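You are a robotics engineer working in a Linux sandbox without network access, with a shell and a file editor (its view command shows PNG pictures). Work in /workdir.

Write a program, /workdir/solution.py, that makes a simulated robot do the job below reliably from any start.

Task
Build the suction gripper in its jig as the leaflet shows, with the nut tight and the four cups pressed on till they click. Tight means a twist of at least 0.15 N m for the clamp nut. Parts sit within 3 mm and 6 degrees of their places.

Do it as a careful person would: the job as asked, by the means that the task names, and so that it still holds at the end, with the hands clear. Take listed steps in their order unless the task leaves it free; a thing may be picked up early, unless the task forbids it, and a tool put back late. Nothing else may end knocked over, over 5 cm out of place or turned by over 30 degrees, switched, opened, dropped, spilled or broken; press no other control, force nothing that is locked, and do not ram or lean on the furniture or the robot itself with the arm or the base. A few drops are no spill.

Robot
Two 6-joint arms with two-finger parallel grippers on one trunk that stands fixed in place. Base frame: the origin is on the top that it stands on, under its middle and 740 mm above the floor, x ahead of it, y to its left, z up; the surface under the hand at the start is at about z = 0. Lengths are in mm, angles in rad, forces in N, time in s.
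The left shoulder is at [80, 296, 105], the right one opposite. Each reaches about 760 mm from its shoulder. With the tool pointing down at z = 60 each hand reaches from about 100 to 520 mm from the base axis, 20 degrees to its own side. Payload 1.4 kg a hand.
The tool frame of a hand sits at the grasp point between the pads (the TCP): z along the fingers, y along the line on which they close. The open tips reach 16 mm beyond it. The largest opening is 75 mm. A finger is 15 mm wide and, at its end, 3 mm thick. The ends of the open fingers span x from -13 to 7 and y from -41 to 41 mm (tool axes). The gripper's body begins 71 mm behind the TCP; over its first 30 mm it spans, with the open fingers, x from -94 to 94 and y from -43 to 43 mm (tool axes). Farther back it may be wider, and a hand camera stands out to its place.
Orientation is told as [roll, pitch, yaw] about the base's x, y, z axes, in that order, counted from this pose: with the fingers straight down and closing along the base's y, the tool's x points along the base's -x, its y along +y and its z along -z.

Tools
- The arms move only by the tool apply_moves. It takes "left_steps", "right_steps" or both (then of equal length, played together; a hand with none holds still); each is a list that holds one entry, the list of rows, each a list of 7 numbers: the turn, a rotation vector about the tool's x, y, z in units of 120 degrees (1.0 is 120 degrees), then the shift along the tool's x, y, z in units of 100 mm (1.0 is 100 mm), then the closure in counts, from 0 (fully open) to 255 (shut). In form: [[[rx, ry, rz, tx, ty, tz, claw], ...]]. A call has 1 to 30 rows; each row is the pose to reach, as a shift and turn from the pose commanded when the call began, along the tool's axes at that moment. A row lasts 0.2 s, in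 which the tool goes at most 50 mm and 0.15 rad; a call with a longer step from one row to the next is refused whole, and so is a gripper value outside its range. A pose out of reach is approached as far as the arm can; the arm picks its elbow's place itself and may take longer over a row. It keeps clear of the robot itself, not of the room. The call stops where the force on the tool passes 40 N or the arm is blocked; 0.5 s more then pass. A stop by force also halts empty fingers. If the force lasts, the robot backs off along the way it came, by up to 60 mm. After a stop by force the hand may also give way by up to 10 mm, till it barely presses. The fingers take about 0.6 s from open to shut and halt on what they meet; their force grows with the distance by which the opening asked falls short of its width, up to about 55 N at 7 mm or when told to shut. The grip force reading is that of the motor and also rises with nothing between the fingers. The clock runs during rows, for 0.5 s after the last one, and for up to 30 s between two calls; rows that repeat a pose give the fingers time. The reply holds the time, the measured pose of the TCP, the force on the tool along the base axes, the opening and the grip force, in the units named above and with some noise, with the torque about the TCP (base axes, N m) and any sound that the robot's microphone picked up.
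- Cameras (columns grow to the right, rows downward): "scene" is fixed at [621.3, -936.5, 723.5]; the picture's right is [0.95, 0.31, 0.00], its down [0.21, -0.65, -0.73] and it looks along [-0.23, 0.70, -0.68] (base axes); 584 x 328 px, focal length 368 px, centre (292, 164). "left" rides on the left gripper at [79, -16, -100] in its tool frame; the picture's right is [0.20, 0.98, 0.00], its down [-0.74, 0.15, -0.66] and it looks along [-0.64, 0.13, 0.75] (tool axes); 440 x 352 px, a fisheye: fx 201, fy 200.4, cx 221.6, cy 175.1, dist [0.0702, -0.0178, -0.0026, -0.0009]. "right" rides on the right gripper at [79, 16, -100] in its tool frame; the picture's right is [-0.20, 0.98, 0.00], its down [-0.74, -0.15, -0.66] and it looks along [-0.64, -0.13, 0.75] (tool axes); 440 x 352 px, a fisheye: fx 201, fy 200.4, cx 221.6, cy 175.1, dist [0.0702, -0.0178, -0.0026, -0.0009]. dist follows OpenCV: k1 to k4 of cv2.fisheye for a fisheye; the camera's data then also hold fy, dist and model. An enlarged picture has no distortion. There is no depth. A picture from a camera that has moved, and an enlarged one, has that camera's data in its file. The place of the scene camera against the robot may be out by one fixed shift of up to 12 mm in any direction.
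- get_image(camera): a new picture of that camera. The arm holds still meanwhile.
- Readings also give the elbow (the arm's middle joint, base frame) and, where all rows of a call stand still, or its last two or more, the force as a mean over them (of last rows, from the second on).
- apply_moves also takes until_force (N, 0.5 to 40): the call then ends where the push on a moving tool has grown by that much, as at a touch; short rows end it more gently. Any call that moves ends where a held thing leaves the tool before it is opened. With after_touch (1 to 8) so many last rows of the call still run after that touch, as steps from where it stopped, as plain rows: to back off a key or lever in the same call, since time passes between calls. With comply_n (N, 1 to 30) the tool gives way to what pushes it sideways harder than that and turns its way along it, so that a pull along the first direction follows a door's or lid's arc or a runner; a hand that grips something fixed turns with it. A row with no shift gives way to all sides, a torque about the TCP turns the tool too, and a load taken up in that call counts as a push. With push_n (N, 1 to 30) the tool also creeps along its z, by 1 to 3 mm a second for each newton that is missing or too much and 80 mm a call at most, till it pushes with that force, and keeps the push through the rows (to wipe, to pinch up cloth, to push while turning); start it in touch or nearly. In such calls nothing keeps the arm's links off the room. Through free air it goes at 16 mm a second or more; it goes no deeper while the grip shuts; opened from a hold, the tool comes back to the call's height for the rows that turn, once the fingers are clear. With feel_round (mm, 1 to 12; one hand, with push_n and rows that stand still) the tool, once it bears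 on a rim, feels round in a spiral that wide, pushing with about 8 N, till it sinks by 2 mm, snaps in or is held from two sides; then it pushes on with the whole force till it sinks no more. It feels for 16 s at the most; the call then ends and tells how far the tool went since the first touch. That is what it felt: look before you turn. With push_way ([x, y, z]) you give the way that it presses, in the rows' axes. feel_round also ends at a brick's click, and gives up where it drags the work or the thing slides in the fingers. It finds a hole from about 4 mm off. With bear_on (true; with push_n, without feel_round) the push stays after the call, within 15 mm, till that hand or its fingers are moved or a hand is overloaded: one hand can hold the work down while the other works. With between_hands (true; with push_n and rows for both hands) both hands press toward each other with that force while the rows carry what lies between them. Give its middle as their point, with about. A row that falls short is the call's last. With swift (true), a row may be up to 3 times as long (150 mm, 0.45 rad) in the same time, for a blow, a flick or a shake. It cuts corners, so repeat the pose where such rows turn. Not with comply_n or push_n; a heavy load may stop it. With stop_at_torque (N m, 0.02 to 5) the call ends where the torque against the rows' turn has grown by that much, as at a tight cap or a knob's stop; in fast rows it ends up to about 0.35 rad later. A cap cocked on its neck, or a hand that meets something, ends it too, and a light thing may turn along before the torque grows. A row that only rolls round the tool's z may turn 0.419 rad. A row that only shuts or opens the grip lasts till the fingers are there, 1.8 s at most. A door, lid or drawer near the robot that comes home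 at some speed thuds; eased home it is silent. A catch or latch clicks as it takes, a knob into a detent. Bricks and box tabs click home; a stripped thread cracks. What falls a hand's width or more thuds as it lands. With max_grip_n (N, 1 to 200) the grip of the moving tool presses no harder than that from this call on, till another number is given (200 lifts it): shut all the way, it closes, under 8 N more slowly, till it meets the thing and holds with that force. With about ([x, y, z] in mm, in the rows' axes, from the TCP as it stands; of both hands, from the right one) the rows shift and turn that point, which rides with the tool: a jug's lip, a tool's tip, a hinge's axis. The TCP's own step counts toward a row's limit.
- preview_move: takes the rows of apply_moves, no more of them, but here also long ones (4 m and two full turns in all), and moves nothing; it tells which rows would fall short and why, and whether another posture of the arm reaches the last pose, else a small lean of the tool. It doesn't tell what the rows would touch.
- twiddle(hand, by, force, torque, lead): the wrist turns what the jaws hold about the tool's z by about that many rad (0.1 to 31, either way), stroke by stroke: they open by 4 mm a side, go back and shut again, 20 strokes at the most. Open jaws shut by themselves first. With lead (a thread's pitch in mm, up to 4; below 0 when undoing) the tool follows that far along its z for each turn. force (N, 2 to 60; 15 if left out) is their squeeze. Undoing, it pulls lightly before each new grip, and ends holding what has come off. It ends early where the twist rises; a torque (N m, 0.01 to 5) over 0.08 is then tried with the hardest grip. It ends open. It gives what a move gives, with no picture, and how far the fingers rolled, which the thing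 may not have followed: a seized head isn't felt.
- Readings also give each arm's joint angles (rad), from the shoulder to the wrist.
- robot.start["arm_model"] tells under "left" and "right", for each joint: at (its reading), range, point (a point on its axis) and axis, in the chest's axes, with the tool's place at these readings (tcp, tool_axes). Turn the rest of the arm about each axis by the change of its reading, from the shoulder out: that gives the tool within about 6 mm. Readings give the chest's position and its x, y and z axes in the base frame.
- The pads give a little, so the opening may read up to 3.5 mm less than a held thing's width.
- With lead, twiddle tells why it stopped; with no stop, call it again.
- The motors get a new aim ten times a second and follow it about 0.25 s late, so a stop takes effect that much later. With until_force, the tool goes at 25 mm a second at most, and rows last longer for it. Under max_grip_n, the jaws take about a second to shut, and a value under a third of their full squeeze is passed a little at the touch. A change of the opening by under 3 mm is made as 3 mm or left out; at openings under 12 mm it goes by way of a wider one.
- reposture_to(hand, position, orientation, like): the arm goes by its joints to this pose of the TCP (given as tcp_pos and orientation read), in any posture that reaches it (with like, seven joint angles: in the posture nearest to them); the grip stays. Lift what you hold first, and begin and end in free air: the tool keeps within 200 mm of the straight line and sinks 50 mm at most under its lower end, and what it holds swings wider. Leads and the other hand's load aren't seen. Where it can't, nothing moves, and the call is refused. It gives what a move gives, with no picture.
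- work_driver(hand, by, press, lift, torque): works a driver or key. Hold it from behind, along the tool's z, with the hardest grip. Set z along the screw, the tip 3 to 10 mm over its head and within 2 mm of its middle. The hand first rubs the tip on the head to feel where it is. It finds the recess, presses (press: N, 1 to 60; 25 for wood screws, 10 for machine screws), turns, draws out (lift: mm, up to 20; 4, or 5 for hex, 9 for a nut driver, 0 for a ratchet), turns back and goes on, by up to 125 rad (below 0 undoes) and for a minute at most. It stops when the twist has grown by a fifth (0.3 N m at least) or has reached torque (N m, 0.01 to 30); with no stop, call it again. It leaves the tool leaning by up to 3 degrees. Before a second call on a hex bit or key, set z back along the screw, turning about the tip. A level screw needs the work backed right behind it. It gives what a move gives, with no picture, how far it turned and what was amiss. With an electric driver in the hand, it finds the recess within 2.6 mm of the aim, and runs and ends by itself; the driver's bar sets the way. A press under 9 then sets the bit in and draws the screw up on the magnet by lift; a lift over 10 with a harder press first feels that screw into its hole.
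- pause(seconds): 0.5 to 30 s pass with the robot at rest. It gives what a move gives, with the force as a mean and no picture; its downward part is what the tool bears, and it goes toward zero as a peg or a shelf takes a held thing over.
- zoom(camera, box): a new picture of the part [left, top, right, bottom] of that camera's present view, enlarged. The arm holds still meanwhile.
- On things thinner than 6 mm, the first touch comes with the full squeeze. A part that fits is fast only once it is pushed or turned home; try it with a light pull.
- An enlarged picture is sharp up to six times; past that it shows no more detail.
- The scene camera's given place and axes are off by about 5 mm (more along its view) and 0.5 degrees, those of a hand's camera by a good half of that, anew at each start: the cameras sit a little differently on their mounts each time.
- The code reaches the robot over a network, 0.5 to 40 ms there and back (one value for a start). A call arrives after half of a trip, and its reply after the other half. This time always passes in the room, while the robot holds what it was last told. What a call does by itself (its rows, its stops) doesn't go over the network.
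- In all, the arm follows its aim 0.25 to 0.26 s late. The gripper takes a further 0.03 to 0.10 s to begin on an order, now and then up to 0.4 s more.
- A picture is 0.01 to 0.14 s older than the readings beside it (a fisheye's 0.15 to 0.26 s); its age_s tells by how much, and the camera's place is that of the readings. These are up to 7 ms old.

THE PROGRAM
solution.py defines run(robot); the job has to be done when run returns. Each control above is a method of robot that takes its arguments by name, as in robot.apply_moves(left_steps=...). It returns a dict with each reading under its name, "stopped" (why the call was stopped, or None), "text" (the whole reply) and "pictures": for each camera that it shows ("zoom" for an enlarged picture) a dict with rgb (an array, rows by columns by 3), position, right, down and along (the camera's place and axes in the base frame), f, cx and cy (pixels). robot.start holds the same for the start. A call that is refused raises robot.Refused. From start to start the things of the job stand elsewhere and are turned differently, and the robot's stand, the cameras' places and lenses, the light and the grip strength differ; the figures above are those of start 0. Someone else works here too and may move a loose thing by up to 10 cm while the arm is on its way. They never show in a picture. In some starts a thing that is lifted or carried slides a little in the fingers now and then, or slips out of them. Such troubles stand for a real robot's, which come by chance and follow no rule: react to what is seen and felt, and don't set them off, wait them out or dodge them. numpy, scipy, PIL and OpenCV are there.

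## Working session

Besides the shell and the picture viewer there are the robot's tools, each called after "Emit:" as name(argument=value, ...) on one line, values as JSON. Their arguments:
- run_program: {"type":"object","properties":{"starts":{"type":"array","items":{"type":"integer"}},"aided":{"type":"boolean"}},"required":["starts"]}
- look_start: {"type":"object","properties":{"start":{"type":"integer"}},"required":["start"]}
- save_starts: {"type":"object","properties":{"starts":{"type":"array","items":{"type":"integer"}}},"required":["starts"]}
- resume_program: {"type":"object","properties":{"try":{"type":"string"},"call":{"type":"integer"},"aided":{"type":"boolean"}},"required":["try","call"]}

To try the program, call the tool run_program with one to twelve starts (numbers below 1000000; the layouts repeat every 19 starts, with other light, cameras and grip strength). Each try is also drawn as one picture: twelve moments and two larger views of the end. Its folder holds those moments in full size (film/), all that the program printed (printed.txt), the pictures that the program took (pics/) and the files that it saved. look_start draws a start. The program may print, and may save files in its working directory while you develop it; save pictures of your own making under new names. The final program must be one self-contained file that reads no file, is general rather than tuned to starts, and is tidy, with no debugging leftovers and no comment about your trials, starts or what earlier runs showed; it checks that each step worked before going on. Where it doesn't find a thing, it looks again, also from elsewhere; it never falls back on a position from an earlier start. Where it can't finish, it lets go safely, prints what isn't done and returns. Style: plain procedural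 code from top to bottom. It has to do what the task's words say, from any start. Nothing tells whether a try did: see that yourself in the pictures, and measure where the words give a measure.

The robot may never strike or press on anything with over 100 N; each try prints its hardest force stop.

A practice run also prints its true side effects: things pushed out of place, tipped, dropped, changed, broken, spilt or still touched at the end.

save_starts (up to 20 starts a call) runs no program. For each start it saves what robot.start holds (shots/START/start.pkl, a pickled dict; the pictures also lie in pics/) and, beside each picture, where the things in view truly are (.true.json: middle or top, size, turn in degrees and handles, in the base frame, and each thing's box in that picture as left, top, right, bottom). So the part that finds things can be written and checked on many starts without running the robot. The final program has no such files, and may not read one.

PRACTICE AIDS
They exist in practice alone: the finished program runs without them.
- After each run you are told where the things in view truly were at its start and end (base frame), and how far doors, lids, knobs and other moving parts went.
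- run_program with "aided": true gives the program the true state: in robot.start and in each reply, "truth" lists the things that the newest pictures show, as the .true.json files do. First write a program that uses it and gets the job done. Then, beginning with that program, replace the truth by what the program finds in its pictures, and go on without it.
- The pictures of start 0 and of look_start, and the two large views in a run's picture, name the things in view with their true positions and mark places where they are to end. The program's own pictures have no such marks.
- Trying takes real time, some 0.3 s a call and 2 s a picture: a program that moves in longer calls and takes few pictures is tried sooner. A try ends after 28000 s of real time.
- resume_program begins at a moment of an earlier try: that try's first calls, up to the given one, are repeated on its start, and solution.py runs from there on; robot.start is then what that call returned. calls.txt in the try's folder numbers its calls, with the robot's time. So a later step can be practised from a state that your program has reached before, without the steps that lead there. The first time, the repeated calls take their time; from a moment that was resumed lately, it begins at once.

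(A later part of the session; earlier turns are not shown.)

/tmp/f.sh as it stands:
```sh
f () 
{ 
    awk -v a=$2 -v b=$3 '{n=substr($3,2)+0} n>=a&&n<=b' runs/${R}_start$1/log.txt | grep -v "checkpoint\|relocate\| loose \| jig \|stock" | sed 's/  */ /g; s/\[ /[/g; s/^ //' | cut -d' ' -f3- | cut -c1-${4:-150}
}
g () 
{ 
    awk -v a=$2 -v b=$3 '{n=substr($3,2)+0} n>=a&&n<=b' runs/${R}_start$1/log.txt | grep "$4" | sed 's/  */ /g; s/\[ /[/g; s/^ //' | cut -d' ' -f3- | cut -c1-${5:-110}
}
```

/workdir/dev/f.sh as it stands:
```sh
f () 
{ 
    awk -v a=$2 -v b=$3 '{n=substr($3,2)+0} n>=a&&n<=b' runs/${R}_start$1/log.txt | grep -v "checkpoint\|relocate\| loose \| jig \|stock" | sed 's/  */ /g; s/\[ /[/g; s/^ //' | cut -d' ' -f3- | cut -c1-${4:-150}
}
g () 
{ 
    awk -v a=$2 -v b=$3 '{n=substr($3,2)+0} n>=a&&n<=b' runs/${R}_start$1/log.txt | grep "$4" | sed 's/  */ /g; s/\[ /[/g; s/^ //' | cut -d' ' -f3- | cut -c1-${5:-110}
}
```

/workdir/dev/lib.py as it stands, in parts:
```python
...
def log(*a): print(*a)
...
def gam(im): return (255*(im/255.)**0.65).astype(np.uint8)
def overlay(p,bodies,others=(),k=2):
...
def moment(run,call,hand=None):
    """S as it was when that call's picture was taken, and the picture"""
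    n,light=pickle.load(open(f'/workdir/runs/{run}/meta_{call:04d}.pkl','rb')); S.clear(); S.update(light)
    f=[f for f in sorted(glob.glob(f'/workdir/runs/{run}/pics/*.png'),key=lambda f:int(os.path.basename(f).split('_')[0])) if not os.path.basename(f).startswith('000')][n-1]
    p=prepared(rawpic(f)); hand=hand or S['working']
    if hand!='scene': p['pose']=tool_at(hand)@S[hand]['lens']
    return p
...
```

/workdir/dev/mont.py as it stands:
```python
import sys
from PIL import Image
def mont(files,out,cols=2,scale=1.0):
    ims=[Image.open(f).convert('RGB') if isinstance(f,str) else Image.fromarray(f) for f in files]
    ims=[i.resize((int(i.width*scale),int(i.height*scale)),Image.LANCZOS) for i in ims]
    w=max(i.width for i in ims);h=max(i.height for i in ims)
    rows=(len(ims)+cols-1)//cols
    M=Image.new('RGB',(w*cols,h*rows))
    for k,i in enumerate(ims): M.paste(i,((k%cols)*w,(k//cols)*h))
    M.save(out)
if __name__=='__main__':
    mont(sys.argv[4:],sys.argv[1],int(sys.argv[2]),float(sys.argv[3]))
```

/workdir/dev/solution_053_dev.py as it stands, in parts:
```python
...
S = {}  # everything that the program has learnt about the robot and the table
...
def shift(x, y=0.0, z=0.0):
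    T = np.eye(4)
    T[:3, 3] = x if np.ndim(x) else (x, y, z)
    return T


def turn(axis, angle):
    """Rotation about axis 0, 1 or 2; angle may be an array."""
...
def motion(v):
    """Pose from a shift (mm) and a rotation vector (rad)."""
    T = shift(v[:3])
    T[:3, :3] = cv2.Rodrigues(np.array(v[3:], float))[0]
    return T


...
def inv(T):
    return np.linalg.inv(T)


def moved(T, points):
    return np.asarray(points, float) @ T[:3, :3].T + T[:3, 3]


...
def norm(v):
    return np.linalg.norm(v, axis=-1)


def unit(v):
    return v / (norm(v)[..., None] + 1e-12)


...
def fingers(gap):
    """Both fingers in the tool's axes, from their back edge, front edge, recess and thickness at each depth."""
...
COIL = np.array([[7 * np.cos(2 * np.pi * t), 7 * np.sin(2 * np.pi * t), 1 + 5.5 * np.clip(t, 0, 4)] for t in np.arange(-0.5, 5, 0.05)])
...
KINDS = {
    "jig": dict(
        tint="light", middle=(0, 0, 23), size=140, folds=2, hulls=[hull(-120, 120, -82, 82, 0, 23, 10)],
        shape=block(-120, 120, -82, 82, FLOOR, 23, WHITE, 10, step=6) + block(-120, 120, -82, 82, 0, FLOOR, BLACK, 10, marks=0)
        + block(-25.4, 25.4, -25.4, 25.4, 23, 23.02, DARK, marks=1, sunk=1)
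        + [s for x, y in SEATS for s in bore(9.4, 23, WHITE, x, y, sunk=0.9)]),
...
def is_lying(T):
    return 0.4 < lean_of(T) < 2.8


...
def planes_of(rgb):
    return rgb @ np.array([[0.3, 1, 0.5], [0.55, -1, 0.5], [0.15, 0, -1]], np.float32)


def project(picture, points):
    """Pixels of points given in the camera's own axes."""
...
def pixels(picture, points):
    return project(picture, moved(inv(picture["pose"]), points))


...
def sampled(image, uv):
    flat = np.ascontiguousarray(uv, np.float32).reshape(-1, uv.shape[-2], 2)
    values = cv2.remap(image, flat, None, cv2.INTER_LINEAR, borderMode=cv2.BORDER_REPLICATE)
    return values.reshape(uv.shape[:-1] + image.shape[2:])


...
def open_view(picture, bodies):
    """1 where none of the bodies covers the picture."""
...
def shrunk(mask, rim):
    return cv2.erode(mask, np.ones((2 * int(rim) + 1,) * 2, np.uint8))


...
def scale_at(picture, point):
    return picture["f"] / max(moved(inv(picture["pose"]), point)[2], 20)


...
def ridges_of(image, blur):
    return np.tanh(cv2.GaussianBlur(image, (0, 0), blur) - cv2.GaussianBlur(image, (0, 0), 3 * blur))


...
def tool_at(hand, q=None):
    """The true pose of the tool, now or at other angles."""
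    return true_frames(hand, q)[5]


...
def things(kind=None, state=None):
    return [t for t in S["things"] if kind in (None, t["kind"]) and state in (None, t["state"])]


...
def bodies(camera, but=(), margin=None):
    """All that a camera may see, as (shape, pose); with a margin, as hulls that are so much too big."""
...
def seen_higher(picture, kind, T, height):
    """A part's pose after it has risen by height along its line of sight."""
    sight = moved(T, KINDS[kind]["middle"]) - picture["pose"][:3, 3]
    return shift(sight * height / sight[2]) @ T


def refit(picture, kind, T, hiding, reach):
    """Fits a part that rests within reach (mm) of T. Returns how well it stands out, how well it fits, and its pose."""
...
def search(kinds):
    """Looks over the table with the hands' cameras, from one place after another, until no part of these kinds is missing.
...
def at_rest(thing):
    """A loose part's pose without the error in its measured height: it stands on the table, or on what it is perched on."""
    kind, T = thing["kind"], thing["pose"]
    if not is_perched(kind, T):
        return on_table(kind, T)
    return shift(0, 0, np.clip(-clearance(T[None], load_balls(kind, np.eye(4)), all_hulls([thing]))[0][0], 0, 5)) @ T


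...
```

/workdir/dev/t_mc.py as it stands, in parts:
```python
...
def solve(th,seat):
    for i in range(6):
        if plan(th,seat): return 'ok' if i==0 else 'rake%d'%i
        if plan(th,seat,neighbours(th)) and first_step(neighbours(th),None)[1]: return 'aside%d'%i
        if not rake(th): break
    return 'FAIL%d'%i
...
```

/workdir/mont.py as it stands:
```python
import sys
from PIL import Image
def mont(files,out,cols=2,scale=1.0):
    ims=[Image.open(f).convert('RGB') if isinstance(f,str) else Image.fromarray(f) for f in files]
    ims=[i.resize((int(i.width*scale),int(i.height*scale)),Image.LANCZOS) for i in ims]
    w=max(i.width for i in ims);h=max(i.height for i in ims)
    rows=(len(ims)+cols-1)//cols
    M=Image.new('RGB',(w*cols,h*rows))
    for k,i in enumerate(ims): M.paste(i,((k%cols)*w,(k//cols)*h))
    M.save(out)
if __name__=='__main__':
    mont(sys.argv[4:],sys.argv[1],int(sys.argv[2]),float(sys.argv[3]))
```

View /tmp/m.png

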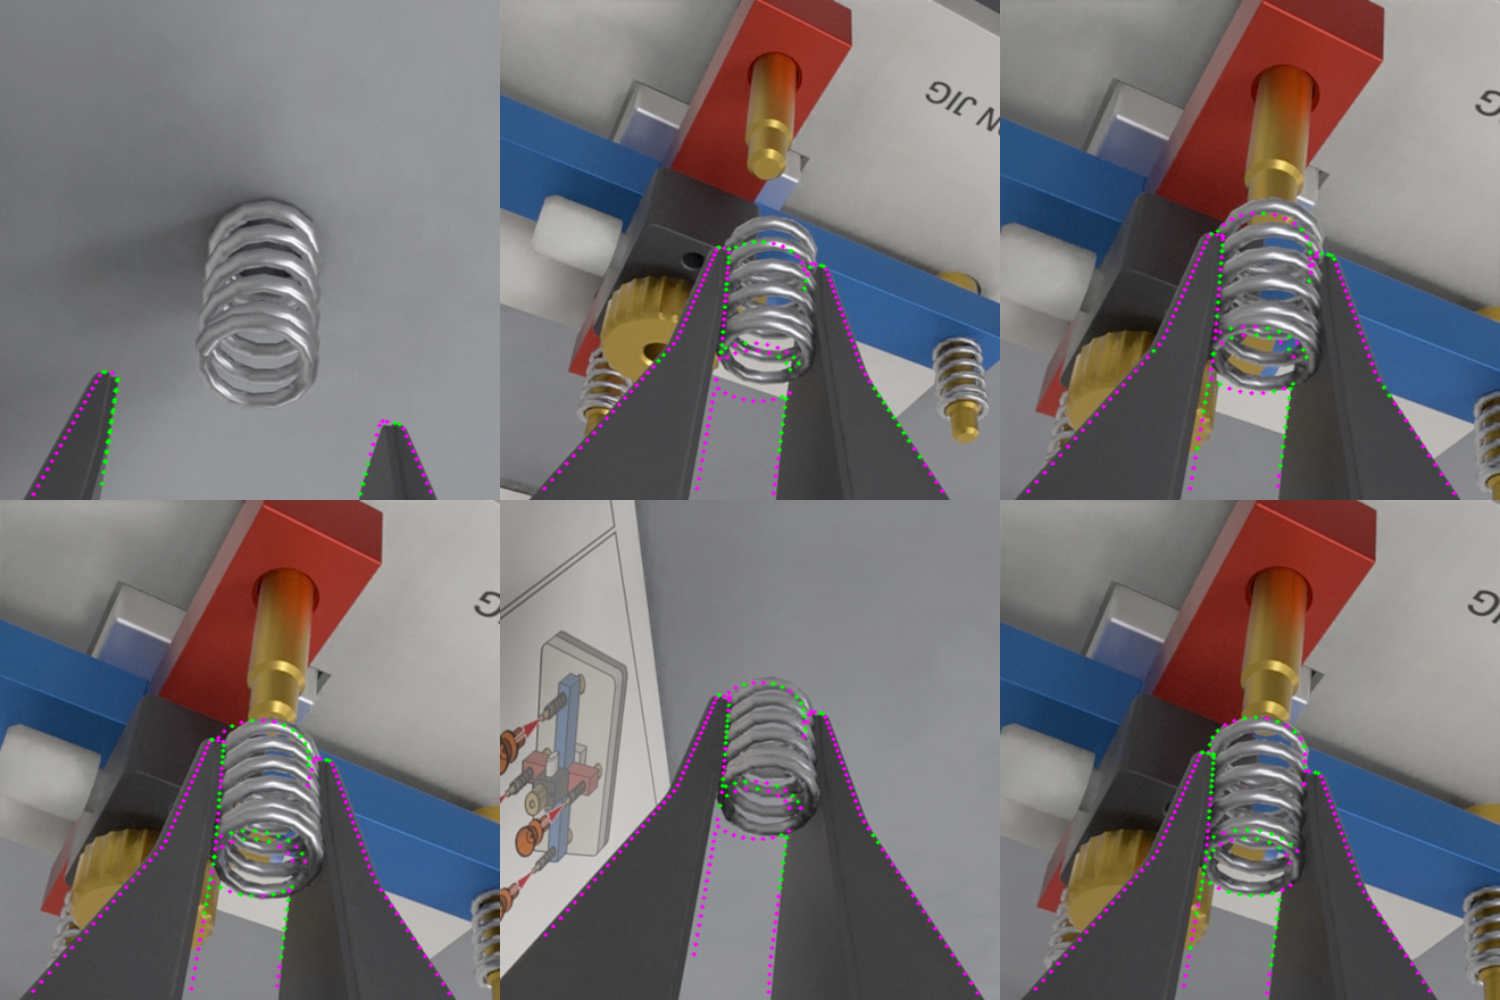

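```bash
cd /workdir && source dev/f.sh; R=053; f 269 468 565 110 | grep -v "settle\|miss" | head -40; for d in runs/050_* runs/053_* runs/04[6-9]_*; do awk -v d=$(basename $d) '/measure spring/{a=b; b=$6} /second/ && last ~ /measure spring/ {s=$0; gsub(/[\[\]]/," ",s); split(s,t," "); if (a<0.72||b<0.72) print d,t[3],a,b,t[5],t[6]} {if ($0 !~ /relocate|checkpoint/) last=$0}' $d/log.txt; done | head -50
```

```text
#468 down [0.21 0.52 -0.83 3.19 0.37 -1. ] [1.2 -0.7 3.1]
#472 inspect spring 0.93 [-0.18 0.12 -0.7 -0.65 0.61 0.24]
#472 plan spring [277.11 235.03] right cost 4.0 tilt 35 to None
#477 measure spring 0.76 [-0.05 0.01 -0.11] z -0.11 0
#481 measure spring 0.78 [0.29 0.34 -0.09] z -0.09 0
#481 second [1.51 3.79 0.02 0. ]
#486 closed 14.5 [0.21 0.39 1.3 0.04 -2.89 1.67] [0.26 0.01 1.38 0.8 -2.82 1.14]
#489 in hand 0.65 [-0.02 -0.02 0.02 -0.02 0.06 -0.01] 549
#492 in hand 0.69 [0.01 0.01 0.01 -0.01 0.04 0. ] 663
#494 in hand 0.8 [-0. 0.01 0.01 -0.02 0.12 0. ] 677
#494 hover [-0.33 -0.23 39.5 -14.11 21.57 -4.21] [-0.1 0.9 1.2]
#495 sunk [0.03 0.23 30.78 4.51 -1.56 -4.07] [-1.5 -2.1 0.8]
#496 wiggled [-0.18 0.69 30.65 6.83 -2.32 -4.96] [-0.8 -1.1 2.9]
#497 wiggled [-0.6 1.21 30.56 6.71 -2.43 -8.02] [-0.5 0.6 3.9]
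#498 wiggled [-2.88 -0.24 30.67 2.74 3.49 -9.93] [-1.6 -0.2 2.8]
#498 RETRY spring
#500 in hand 0.71 [-0.01 -0. 0.01 0. -0.05 -0. ] 622
#504 SLID spring 0.67 0.83 [-0.08 -0.12 -0.03 -0.08 0.37 -0.01]
#504 in hand 0.83 [-0.08 -0.12 -0.03 -0.08 0.37 -0.01] 663
#507 in hand 0.76 [-0.01 -0.02 0.03 -0.09 0.11 -0.01] 677
#507 hover [-1.33 0.47 39.2 -15.49 20.55 -1.51] [-0.1 0.2 1.2]
#508 sunk [-0.69 0.78 31. 2.4 -1.16 0.41] [-1. -2.5 1.8]
#509 wiggled [-1.51 1.76 30.53 4.95 -1.18 1.29] [-2.1 -1.7 3.8]
#510 wiggled [-2.03 1.88 30.51 4.51 -1.14 -0.47] [-2.5 0.5 3.1]
#511 wiggled [-3.76 0.56 30.72 3.12 6.2 -2.43] [-2.3 -2.1 2.9]
#511 RETRY spring
#513 in hand 0.79 [-0.01 -0.01 -0.01 0.02 0.06 -0. ] 600
#519 in hand 0.81 [-0.01 -0.02 0.03 -0.07 0.11 -0.01] 677
#525 in hand 0.8 [0. 0.01 0.02 -0.02 0.1 0. ] 664
#530 in hand 0.81 [-0.01 -0.02 0.02 -0.06 0.08 -0.01] 684
#530 hover [1.18 -1.65 39.63 -12.92 17.39 -2.18] [0.9 -0.6 1.1]
#531 sunk [1.48 -1.71 30.44 6.31 -6.09 -0.24] [-1. -1.8 2.7]
#532 wiggled [1.36 -1.15 30.14 8.22 -6.29 -1.13] [-2. -1.9 3.9]
#533 wiggled [0.51 -1.13 30.13 8.61 -4.27 -2.19] [-0.8 0.7 4.3]
#534 wiggled [-1.57 -1.14 30.39 7.41 -0.37 -5.06] [-2.6 -1.7 1.8]
#534 RETRY spring
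#536 in hand 0.8 [-0.01 0.01 -0.01 0.02 0.06 0. ] 624
#542 in hand 0.83 [-0. -0. 0.02 -0.02 0.14 -0. ] 664
#542 hover [-0.94 1.55 40.45 -15.1 18.96 -1.96] [0.4 -0.3 1.2]
#543 sunk [-0.96 2.18 30.52 5.84 -6.9 -5.05] [-0.3 -0.1 1.9]
050_start252 #467 0.77 0.63 -1.13 0.73
050_start252 #495 0.69 0.64 -0. 0.45
050_start253 #451 0.75 0.62 0.37 0.96
050_start253 #505 0.65 0.76 1.22 1.71
050_start254 #433 0.7 0.72 0.7 1.25
050_start254 #508 0.68 0.75 0.24 1.76
050_start255 #468 0.8 0.57 -0.4 1.67
050_start256 #497 0.63 0.73 -0.99 -0.34
050_start256 #526 0.84 0.71 0.07 0.9
050_start258 #577 0.89 0.65 -0.51 -0.01
050_start258 #606 0.63 0.62 0.34 0.23
050_start260 #440 0.7 0.86 0.41 0.14
050_start260 #490 0.68 0.65 0.5 0.44
053_start267 #476 0.73 0.62 -0.36 0.16
053_start267 #526 0.71 0.83 -0.55 1.83
053_start268 #620 0.62 0.74 -0.24 -0.25
053_start269 #454 0.68 0.73 1.21 0.18
053_start269 #679 0.75 0.67 -1.77 1.86
053_start271 #461 0.76 0.66 0.97 -0.34
053_start271 #485 0.66 0.79 0.2 0.09
053_start272 #419 0.68 0.82 0.51 -0.1
053_start272 #444 0.72 0.69 1.02 0.78
053_start272 #467 0.69 0.83 -0.42 -0.16
053_start273 #395 0.65 0.7 0.32 0.32
053_start273 #425 0.7 0.76 1.03 0.88
053_start273 #448 0.64 0.67 -0.86 0.73
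053_start273 #473 0.66 0.74 1.02 2.83
053_start274 #406 0.7 0.76 0.63 0.42
053_start274 #442 0.87 0.71 0.51 0.73
053_start274 #461 0.67 0.71 1.1 -0.03
053_start275 #421 0.7 0.72 0.87 -0.22
053_start275 #479 0.8 0.64 -0.19 -0.88
053_start275 #515 0.63 0.72 -0.16 -0.02
053_start280 #428 0.64 0.69 1.03 -0.6
053_start280 #454 0.65 0.69 -0.33 1.29
053_start280 #482 0.67 0.65 -0.18 1.8
053_start281 #673 0.63 0.63 0.23 0.24
053_start281 #736 0.75 0.69 0.4 0.53
053_start281 #765 0.82 0.64 0.84 4.81
053_start281 #949 0.6 0.53 -5.37 1.98
053_start282 #529 0.7 0.79 0.64 -0.87
053_start282 #597 0.7 0.86 1.81 1.12
046_start228 #483 0.72 0.66 0.72 -0.4
046_start228 #548 0.65 0.78 -0.7 0.22
046_start228 #579 0.66 0.75 0.35 -0.06
046_start229 #514 0.69 0.77 1.11 1.93
046_start229 #540 0.78 0.68 0.5 0.61
046_start229 #560 0.71 0.75 0.98 -0.46
046_start230 #464 0.7 0.67 -1.36 0.02
046_start231 #560 0.7 0.74 1.09 -0.01
```

```bash
cd /workdir && for d in runs/04[4-9]_* runs/050_* runs/053_*; do awk -v d=$(basename $d) '/measure spring/{a=b; b=$6} /second/ && last ~ /measure spring/ {s=$0; gsub(/[\[\]]/," ",s); split(s,t," "); n++; if (t[5]^2+t[6]^2>7) print d,t[3],a,b,t[5],t[6]} {if ($0 !~ /relocate|checkpoint/) last=$0}' $d/log.txt; done | head -30; echo; grep -c "measure spring" runs/04[4-9]_*/log.txt runs/050_*/log.txt runs/053_*/log.txt | awk -F: '{s+=$2} END{print s}'; grep -h -o "RETRY.*\|UNLOAD [a-z ]*" runs/04[4-9]_*/log.txt runs/050_*/log.txt runs/053_*/log.txt | sort | uniq -c; grep -l "RETRY spring" runs/04[4-9]_*/log.txt runs/050_*/log.txt runs/053_*/log.txt; ls -d runs/04[4-9]_* runs/05* | cut -c6-8 | uniq -c
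cat > /tmp/v.py <<'E'
exec(open('/workdir/dev/lib.py').read())
ims=[]
def coil(p,T,im):
    uv=pixels(p,moved(T,COIL)+[0,0,0.3]); cv2.polylines(im,[np.int32(16*uv)],False,(255,0,255),1,cv2.LINE_AA,4)
for run,call in (('053_start269',477),('053_start269',481),('053_start269',494),('053_start281',761),('053_start281',765),('053_start269',530)):
    p=moment(run,call)
    h=S['working']; arm=S[h]
    b=[(KINDS['spring']['shape'],tool_at(h)@arm['grip'])] if arm['load'] else []
    im=overlay(p,b+[(fingers(arm['gap']),tool_at(h))],k=1)
    if not arm['load']:
        t=min(things('spring','loose'),key=lambda t:norm(t['pose'][:3,3]-tool_at(h)[:3,3]))
        hid=bodies(h,but=[t]); st,sh,T=refit(p,'spring',at_rest(t),hid,21); coil(p,T,im); print(run,call,st,sh,T[:3,3],scale_at(p,T[:3,3]))
    ims.append(cv2.resize(im,(500,500)))
Image.fromarray(np.vstack([np.hstack(ims[:3]),np.hstack(ims[3:])])).save('/tmp/m.png')
E
python3 /tmp/v.py
```

```text
046_start231 #585 0.85 0.81 -0.48 3.22
048_start244 #717 0.7 0.78 1.16 4.9
048_start249 #539 0.74 0.71 -1.43 -2.77
048_start250 #512 0.75 0.82 1.3 3.95
053_start269 #481 0.76 0.78 1.51 3.79
053_start273 #473 0.66 0.74 1.02 2.83
053_start281 #765 0.82 0.64 0.84 4.81
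053_start281 #949 0.6 0.53 -5.37 1.98
053_start282 #624 0.74 0.8 -1.47 2.52

422
      8 RETRY hub
      4 RETRY long arm
      5 RETRY short arm
     18 RETRY spring
      2 RETRY stem
      3 UNLOAD cup 
      2 UNLOAD ejector 
      8 UNLOAD hub 
      3 UNLOAD long arm 
      6 UNLOAD nut 
      3 UNLOAD short arm 
      5 UNLOAD spring 
      9 UNLOAD stem 
runs/046_start231/log.txt
runs/046_start237/log.txt
runs/048_start243/log.txt
runs/053_start269/log.txt
runs/053_start281/log.txt
      4 044
      4 045
     12 046
      2 047
     12 048
      8 049
      8 050
      6 051
      6 052
     12 053
053_start269 477 0.41243893 1.1386854201555252 [277.32 233.71   0.  ] 5.803159016359167
053_start269 481 0.4420589 0.8906507045030594 [278.48 237.18   0.  ] 6.527984313848734
053_start281 761 0.432855 0.9710456728935242 [339.51 736.05   0.  ] 6.094024633704537
053_start281 765 0.38096577 0.5749877616763115 [340.29 740.47   0.  ] 6.024082034795105
```

View /tmp/m.png

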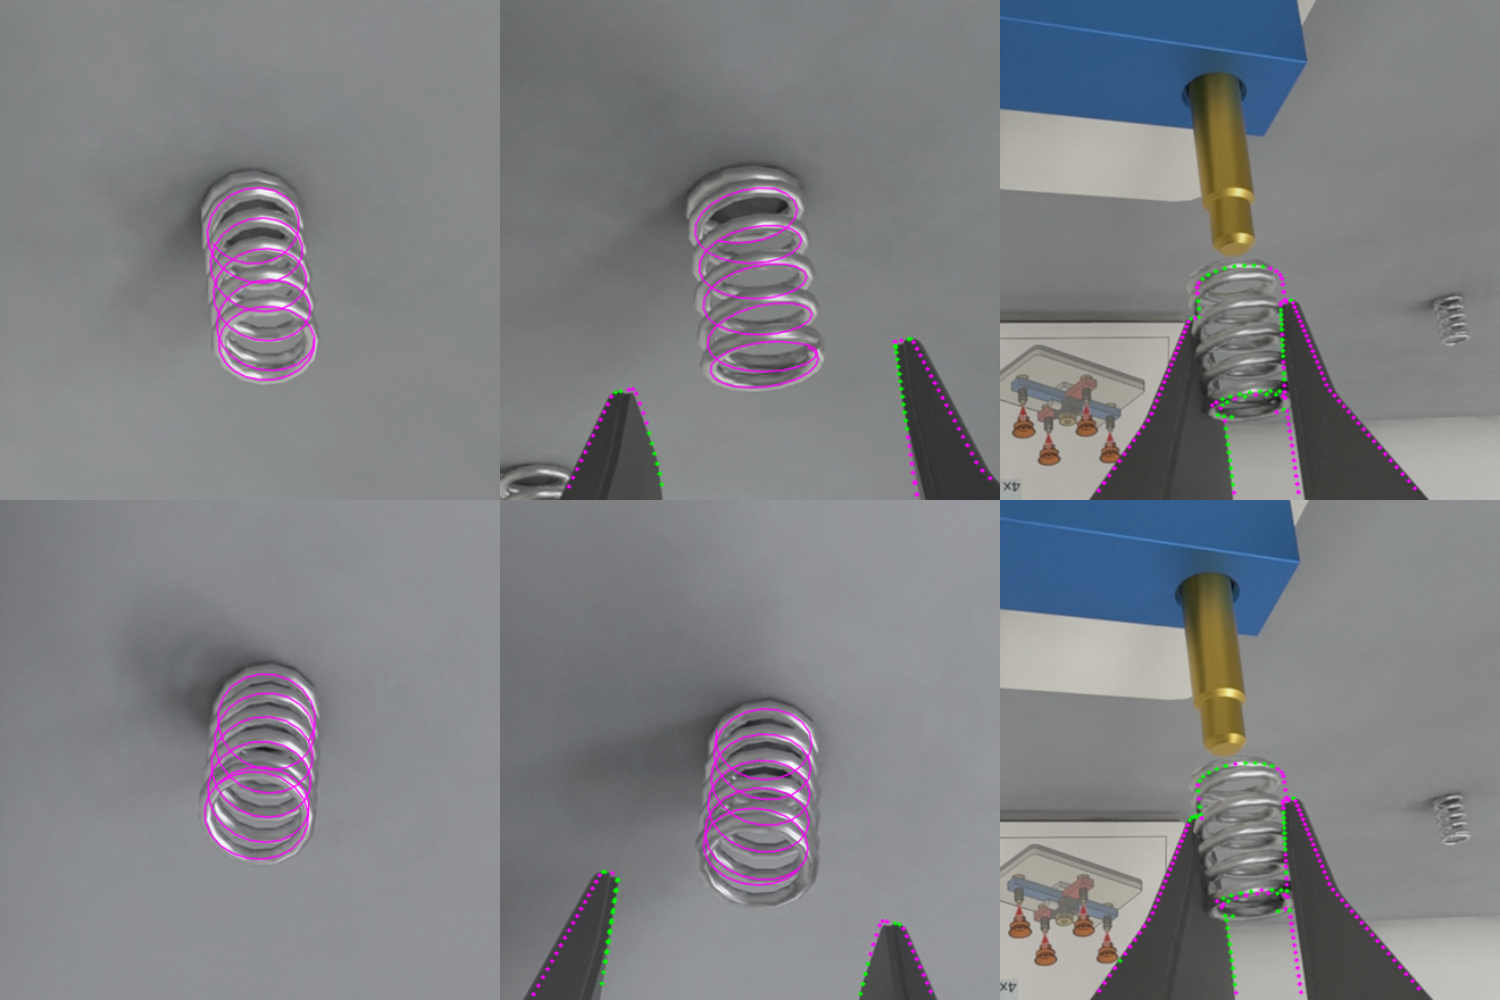

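```bash
cd /workdir && cat > /tmp/v.py <<'E'
exec(open('/workdir/dev/lib.py').read())
from scipy.optimize import minimize
ims=[]
def coil(p,T,im,k,o,col):
    uv=(pixels(p,moved(T,COIL)+[0,0,0.3])-o+0.5)*k-0.5; cv2.polylines(im,[np.int32(16*uv)],False,col,1,cv2.LINE_AA,4)
for run,call in (('053_start269',477),('053_start269',481),('053_start281',761),('053_start281',765),('048_start244',717),('048_start250',512)):
    p=moment(run,call)
    h=S['working']; arm=S[h]
    t=min(things('spring','loose'),key=lambda t:norm(t['pose'][:3,3]-tool_at(h)[:3,3]))
    t.setdefault('strayed',False)
    hid=bodies(h,but=[t]); st,sh,T=refit(p,'spring',at_rest(t),hid,21)
    px=scale_at(p,T[:3,3]); R=ridges_of(np.log(p['planes'][...,0]+4)/0.08,0.5*px)
    def f(v,T=T):
        P=seen_higher(p,'spring',shift(v[0],v[1])@T,v[2])@shift(0,0,12)@motion([0,0,0,v[3]/30,v[4]/30,0])@turn(2,v[5]/5)@shift(0,0,-12)
        return P
    def c(v): return -sampled(R,pixels(p,moved(f(v),COIL)+[0,0,0.3])).mean()
    best=min((minimize(c,x0,method='Nelder-Mead',options=dict(initial_simplex=np.vstack([x0,x0+np.eye(6)]),maxfev=500)) for x0 in np.random.default_rng(0).normal(0,[1.5,1.5,4,2,2,6],(40,6))),key=lambda r:r.fun)
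    P=f(best.x); sight=unit(P[:3,3]-p['pose'][:3,3])
    print(run,call,'age',p.get('age_s'),round(c(np.zeros(6)),2),round(best.fun,2),P[:3,3],'axis',P[:3,2],'sight',sight,'eye',p['pose'][:3,3])
    o=np.int32(pixels(p,moved(T,[0,0,12])))-125; im=cv2.resize(gam(p['rgb'])[o[1]:o[1]+250,o[0]:o[0]+250],(500,500),interpolation=cv2.INTER_CUBIC)
    coil(p,P,im,2,o,(0,255,0))
    ims.append(im)
Image.fromarray(np.vstack([np.hstack(ims[:3]),np.hstack(ims[3:])])).save('/tmp/m.png')
E
python3 /tmp/v.py; source dev/f.sh; R=053; sed -n '757,766p' runs/053_start281/calls.txt
```

```text
053_start269 477 age 0.226 -0.61 -0.67 [275.74 231.01   3.02] axis [-0.01  0.01  1.  ] sight [ 0.38  0.55 -0.74] eye [204.54 126.04 143.6 ]
053_start269 481 age 0.217 -0.49 -0.58 [276.19 233.66   1.99] axis [-0.02  0.    1.  ] sight [ 0.44  0.73 -0.53] eye [208.03 121.49  83.42]
053_start281 761 age 0.176 -0.56 -0.62 [339.52 735.46   0.79] axis [-0.01  0.01  1.  ] sight [ 0.14  0.53 -0.84] eye [311.11 628.64 168.66]
053_start281 765 age 0.199 -0.25 -0.51 [343.52 751.74 -15.3 ] axis [-0.    0.05  1.  ] sight [ 0.14  0.6  -0.78] eye [315.91 636.69 134.46]
048_start244 717 age 0.243 -0.48 -0.57 [202.08 125.55   1.72] axis [-0.02  0.01  1.  ] sight [ 0.26  0.58 -0.77] eye [159.39  31.01 126.15]
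048_start250 512 age 0.215 -0.47 -0.54 [274.36 238.61   0.12] axis [-0.    0.01  1.  ] sight [ 0.44  0.72 -0.53] eye [204.63 124.68  83.64]
757 1591.5 s zoom
758 1595.5 s apply_moves
759 1596.7 s pause
760 1596.7 s zoom
761 1596.9 s zoom
762 1598.8 s apply_moves
763 1599.9 s pause
764 1601.7 s apply_moves
765 1601.7 s zoom
766 1603.8 s apply_moves
```

View /tmp/m.png

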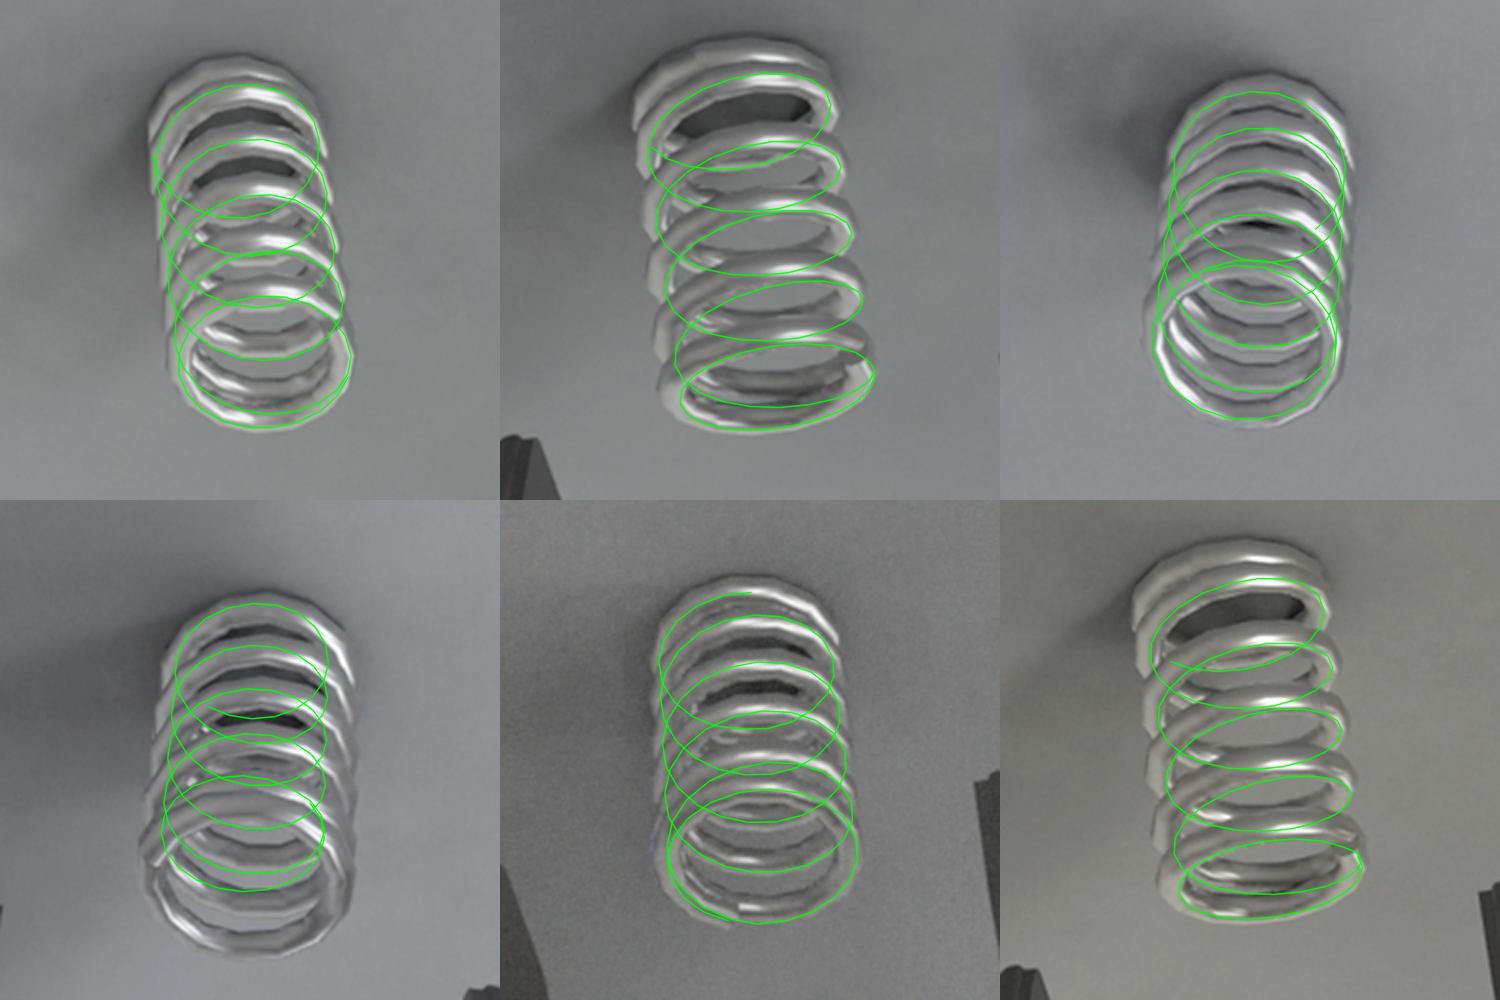

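```bash
cd /workdir && cat > /tmp/v.py <<'E'
exec(open('/workdir/dev/lib.py').read())
ims=[]
for run,call in (('053_start281',927),('053_start281',930),('053_start281',946),('053_start281',949),('053_start281',938),('053_start281',958)):
    p=moment(run,call)
    h=S['working']; arm=S[h]
    if arm['load']: T=tool_at(h)@arm['grip']
    else: T=min(things('spring','loose'),key=lambda t:norm(t['pose'][:3,3]-tool_at(h)[:3,3]))['pose']
    o=np.clip(np.int32(pixels(p,moved(T,[0,0,12])))-125,0,None); im=cv2.resize(gam(p['rgb'])[o[1]:o[1]+250,o[0]:o[0]+250],(500,500),interpolation=cv2.INTER_CUBIC)
    ims.append(im)
Image.fromarray(np.vstack([np.hstack(ims[:3]),np.hstack(ims[3:])])).save('/tmp/m.png')
E
python3 /tmp/v.py
```

```text
(no output)
```

View /tmp/m.png

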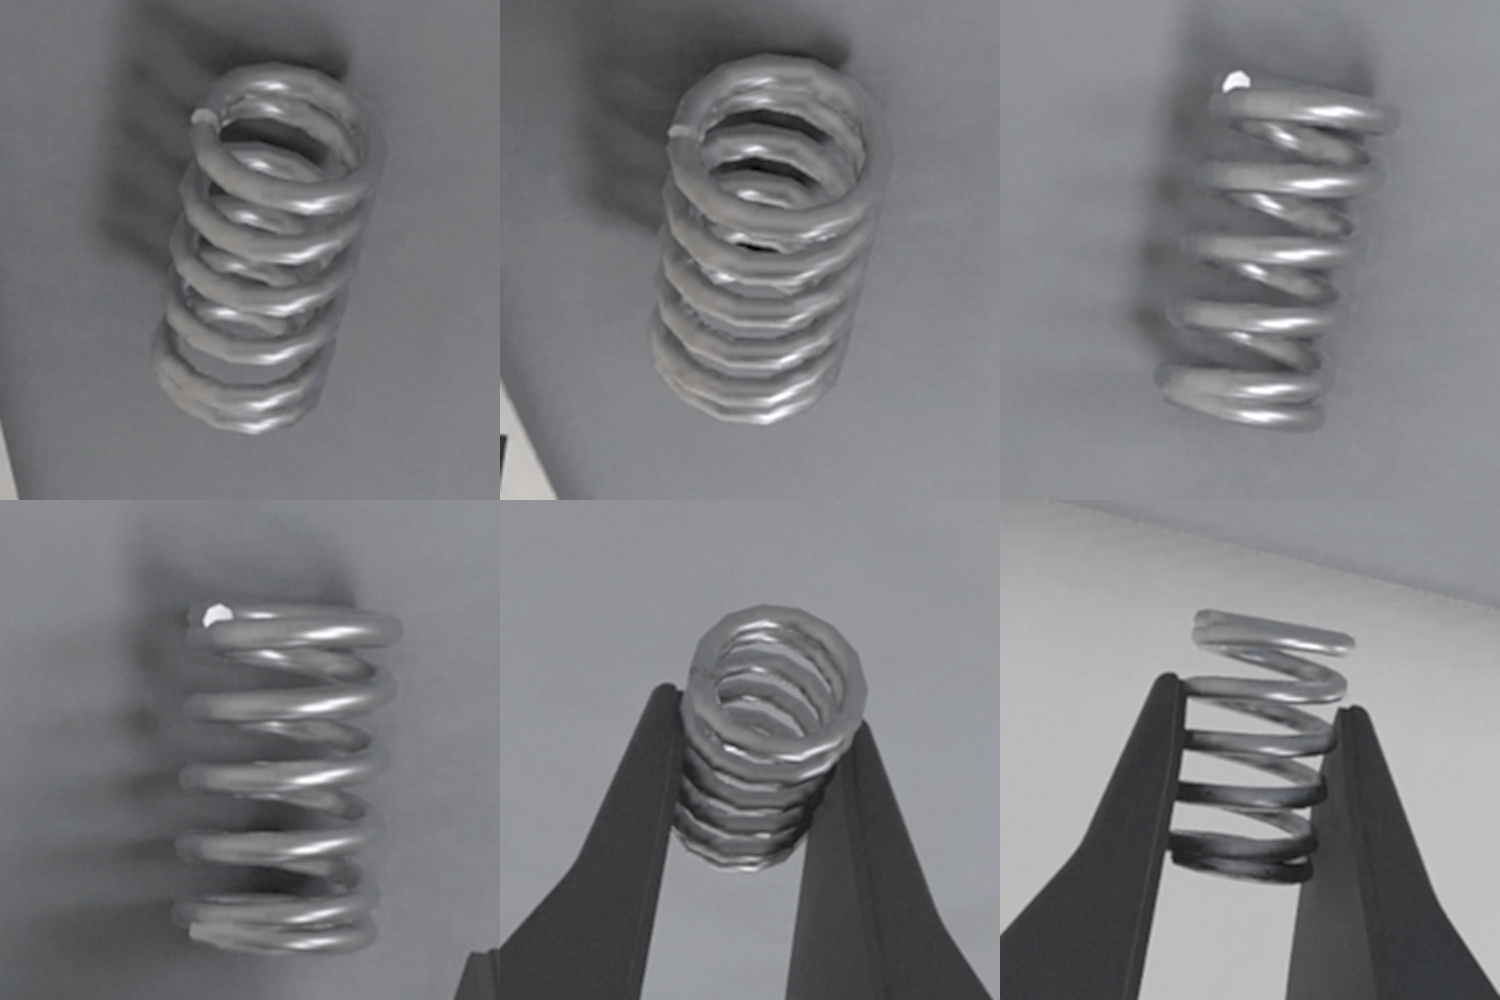

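```bash
mkdir -p /tmp/sp && cd /workdir && cat > dev/sp_collect.py <<'E'
exec(open('/workdir/dev/lib.py').read())
import re
out=[]
for d in sorted(glob.glob('/workdir/runs/04[6-9]_*')+glob.glob('/workdir/runs/05[03]_*')):
    run=os.path.basename(d)
    for l in open(d+'/log.txt'):
        m=re.search(r'#(\d+)\s+measure spring ([\d.]+)',l)
        if not m: continue
        call=int(m[1])
        try: p=moment(run,call)
        except Exception as e: continue
        h=S['working']
        t=min(things('spring','loose'),key=lambda t:norm(moved(inv(p['pose']),t['pose'][:3,3])[:2]))
        q={k:v for k,v in p.items() if k not in ('planes','tints')}
        out.append(dict(run=run,call=call,pic=q,T=at_rest(t),gap=S[h]['gap'],tool=tool_at(h),others=[(u['kind'],u['pose']) for u in S['things'] if u is not t and u['state']!='held']))
pickle.dump(out,open('/tmp/sp/set.pkl','wb')); print(len(out),sum(is_lying(o['T']) for o in out))
E
python3 dev/sp_collect.py; ls -la /tmp/sp; cat > dev/sp_lib.py <<'E'
exec(open('/workdir/dev/lib.py').read())
from scipy.optimize import minimize
SET=pickle.load(open('/tmp/sp/set.pkl','rb'))
def load(o):
    p=dict(o['pic'],tints={}); p['planes']=planes_of(p['rgb']/p['white'])
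    hid=[(KINDS[k]['shape'],T) for k,T in o['others'] if KINDS[k]['shape']]+[(fingers(o['gap']),o['tool'])]
    return p,hid
def wire(e=1.5,c=1.0,r=7.0,z0=1.0,z1=23.0,n=6.0,step=1/90):
    t=np.arange(0,n+1e-6,step); return np.c_[r*np.cos(2*np.pi*t),r*np.sin(2*np.pi*t),np.interp(t,[0,c,n-c,n],[z0,z0+e,z1-e,z1])]
class Ren:
    def __init__(m,p,T,hid,k=4.0):
        m.p=p; px=scale_at(p,moved(T,[0,0,12])); m.s=k/px; c=pixels(p,moved(T,[0,0,12])); m.N=int(44*k)
        m.o=c-m.N/2/m.s; line=np.arange(m.N)/m.s; uv=m.o+np.stack(np.meshgrid(line,line),-1)
        m.im=sampled(np.log(p['planes'][...,0]+4),uv); m.w=sampled(shrunk(open_view(p,hid),4),uv)>0.99
        m.im=np.clip(m.im,np.median(m.im)-0.5,np.median(m.im)+0.7)
        g=np.arange(-6,7); m.d=np.stack(np.meshgrid(g,g),-1).reshape(-1,2)
        m.im=m.im-cv2.GaussianBlur(m.im*m.w,(0,0),2.5*k)/(cv2.GaussianBlur(np.float32(m.w),(0,0),2.5*k)+1e-6); m.k=k
    def __call__(m,pts,rw=1.0,show=False):
        L=moved(inv(m.p['pose']),pts); uv=(project(m.p,L)-m.o)*m.s; R=rw*m.p['f']*m.s/L[:,2]
        ij=np.round(uv).astype(int)[:,None]+m.d; off=(ij-uv[:,None])/R[:,None,None]; r2=(off**2).sum(-1)
        ok=(r2<1)&(ij>=0).all(-1)&(ij<m.N).all(-1); z=(L[:,2:3]-rw*np.sqrt(np.clip(1-r2,0,1)))[ok]; idx=(ij[...,1]*m.N+ij[...,0])[ok]; off=off[ok]
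        order=np.argsort(-z); nx=np.zeros((m.N*m.N,3),np.float32); nx[idx[order]]=np.c_[off[order],np.ones(len(order))]
        x,y,f=nx.reshape(m.N,m.N,3).transpose(2,0,1)
        B=[f*x**a*y**b for a in range(4) for b in range(4-a)]
        B=[cv2.GaussianBlur(b,(0,0),0.9) for b in B]; B=np.array([(b-cv2.blur(cv2.blur(b,(25,25)),(25,25)))[m.w] for b in B],float); t=m.im[m.w]
        co=np.linalg.solve(B@B.T+1e-3*np.eye(len(B)),B@t); fit=co@B
        if show:
            im=np.zeros_like(m.im); im[m.w]=fit; return np.uint8(np.clip(np.hstack([m.im,im])*250+110,0,255))
        return 1-((t-fit)**2).sum()/(t**2).sum()
def pose(p,T,v): return seen_higher(p,'spring',shift(v[0],v[1])@T,v[2]*3)@turn(2,v[3]/2)
def nm(f,x0,st,n=150): 
    x0=np.array(x0,float); return minimize(f,x0,method='Nelder-Mead',options=dict(initial_simplex=np.vstack([x0,x0+np.eye(len(x0))*st]),maxfev=n,xatol=.02,fatol=1e-4))
def truth(p,T,R,W,rw=1.0):
    f=lambda v:-R(moved(pose(p,T,v),W),rw)
    a=unit((T[:3,3]-p['pose'][:3,3])[:2])
    st=sorted(([*(k*a),0,s] for k in np.arange(-6,6.1,1) for s in np.arange(0,12.5,1.57)),key=f)[:3]
    b=min((nm(f,s,0.5,60) for s in st),key=lambda r:r.fun); return nm(f,b.x,0.3,80)
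E
cat > /tmp/v.py <<'E'
exec(open('/workdir/dev/sp_lib.py').read())
ims=[];t0=time.time(); views=[]
for o in SET[1::37][:10]:
    p,hid=load(o); T=refit(p,'spring',o['T'],hid,21)[2]; R=Ren(p,T,hid); b=truth(p,T,R,wire())
    print(o['run'],o['call'],round(-b.fun,2),b.x,round(time.time()-t0)); ims.append(R(moved(pose(p,T,b.x),wire()),show=True)); views.append([p,T,R,b.x])
Image.fromarray(cv2.resize(np.vstack([np.hstack(ims[i:i+2]) for i in (0,2,4,6)]),None,fx=1.6,fy=1.6)).save('/tmp/m.png')
g=np.array([1.5,1,7,1,23,1.0])
for it in range(4):
    r=nm(lambda g:-np.mean([R(moved(pose(p,T,x),wire(*g[:5])),g[5]) for p,T,R,x in views]),g,np.array([.4,.15,.1,.2,.2,.08]),70); g=r.x
    for v in views: p,T,R,x=v; v[3]=nm(lambda x:-R(moved(pose(p,T,x),wire(*g[:5])),g[5]),x,0.2,50).x
    print(g,round(r.fun,3),[round(3*v[3][2],1) for v in views])
E
timeout 560 python3 /tmp/v.py
```

```text
374 5
total 213832
drwxr-xr-x 2 agent agent      4096 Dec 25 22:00 .
drwxrwxrwt 7 root  root       4096 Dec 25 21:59 ..
-rw-r--r-- 1 agent agent 218954811 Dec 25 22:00 set.pkl
046_start226 438 0.09 [ 0.3  -1.71  0.73  9.66] 9
046_start230 461 0.48 [ 0.54  0.16 -0.45  2.91] 17
046_start237 673 0.47 [-0.12 -0.11 -0.57 -0.68] 25
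048_start242 537 0.52 [ 0.3  -0.03  1.15 -0.17] 33
048_start247 495 0.42 [ 0.13 -0.11 -1.2  12.1 ] 40
048_start251 502 0.49 [0.32 0.32 0.27 0.84] 48
050_start256 436 0.03 [-2.87 -2.41  0.41  4.8 ] 54
053_start267 476 0.36 [ 0.74  0.33 -0.38  0.29] 61
053_start271 458 0.38 [-0.02  0.18 -1.41 11.78] 68
053_start275 421 0.02 [-0.11 -1.22  0.2   3.28] 75
[ 0.99  0.94  6.83  0.69 23.47  1.07] -0.413 [np.float64(3.8), np.float64(-1.0), np.float64(-1.8), np.float64(1.1), np.float64(-3.7), np.float64(-1.1), np.float64(1.5), np.float64(-0.8), np.float64(-1.5), np.float64(0.6)]
[ 0.83  0.9   6.8   0.58 23.48  1.07] -0.462 [np.float64(4.8), np.float64(-0.9), np.float64(-2.2), np.float64(0.5), np.float64(-3.6), np.float64(-1.3), np.float64(1.9), np.float64(-1.4), np.float64(-1.5), np.float64(1.3)]
[ 0.79  0.89  6.8   0.58 23.47  1.07] -0.467 [np.float64(4.8), np.float64(-1.0), np.float64(-2.2), np.float64(0.5), np.float64(-3.5), np.float64(-1.3), np.float64(1.9), np.float64(-1.4), np.float64(-1.5), np.float64(1.5)]
[ 0.79  0.89  6.8   0.58 23.47  1.07] -0.468 [np.float64(4.9), np.float64(-1.0), np.float64(-2.2), np.float64(0.5), np.float64(-3.5), np.float64(-1.3), np.float64(1.9), np.float64(-1.3), np.float64(-1.5), np.float64(1.5)]
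```

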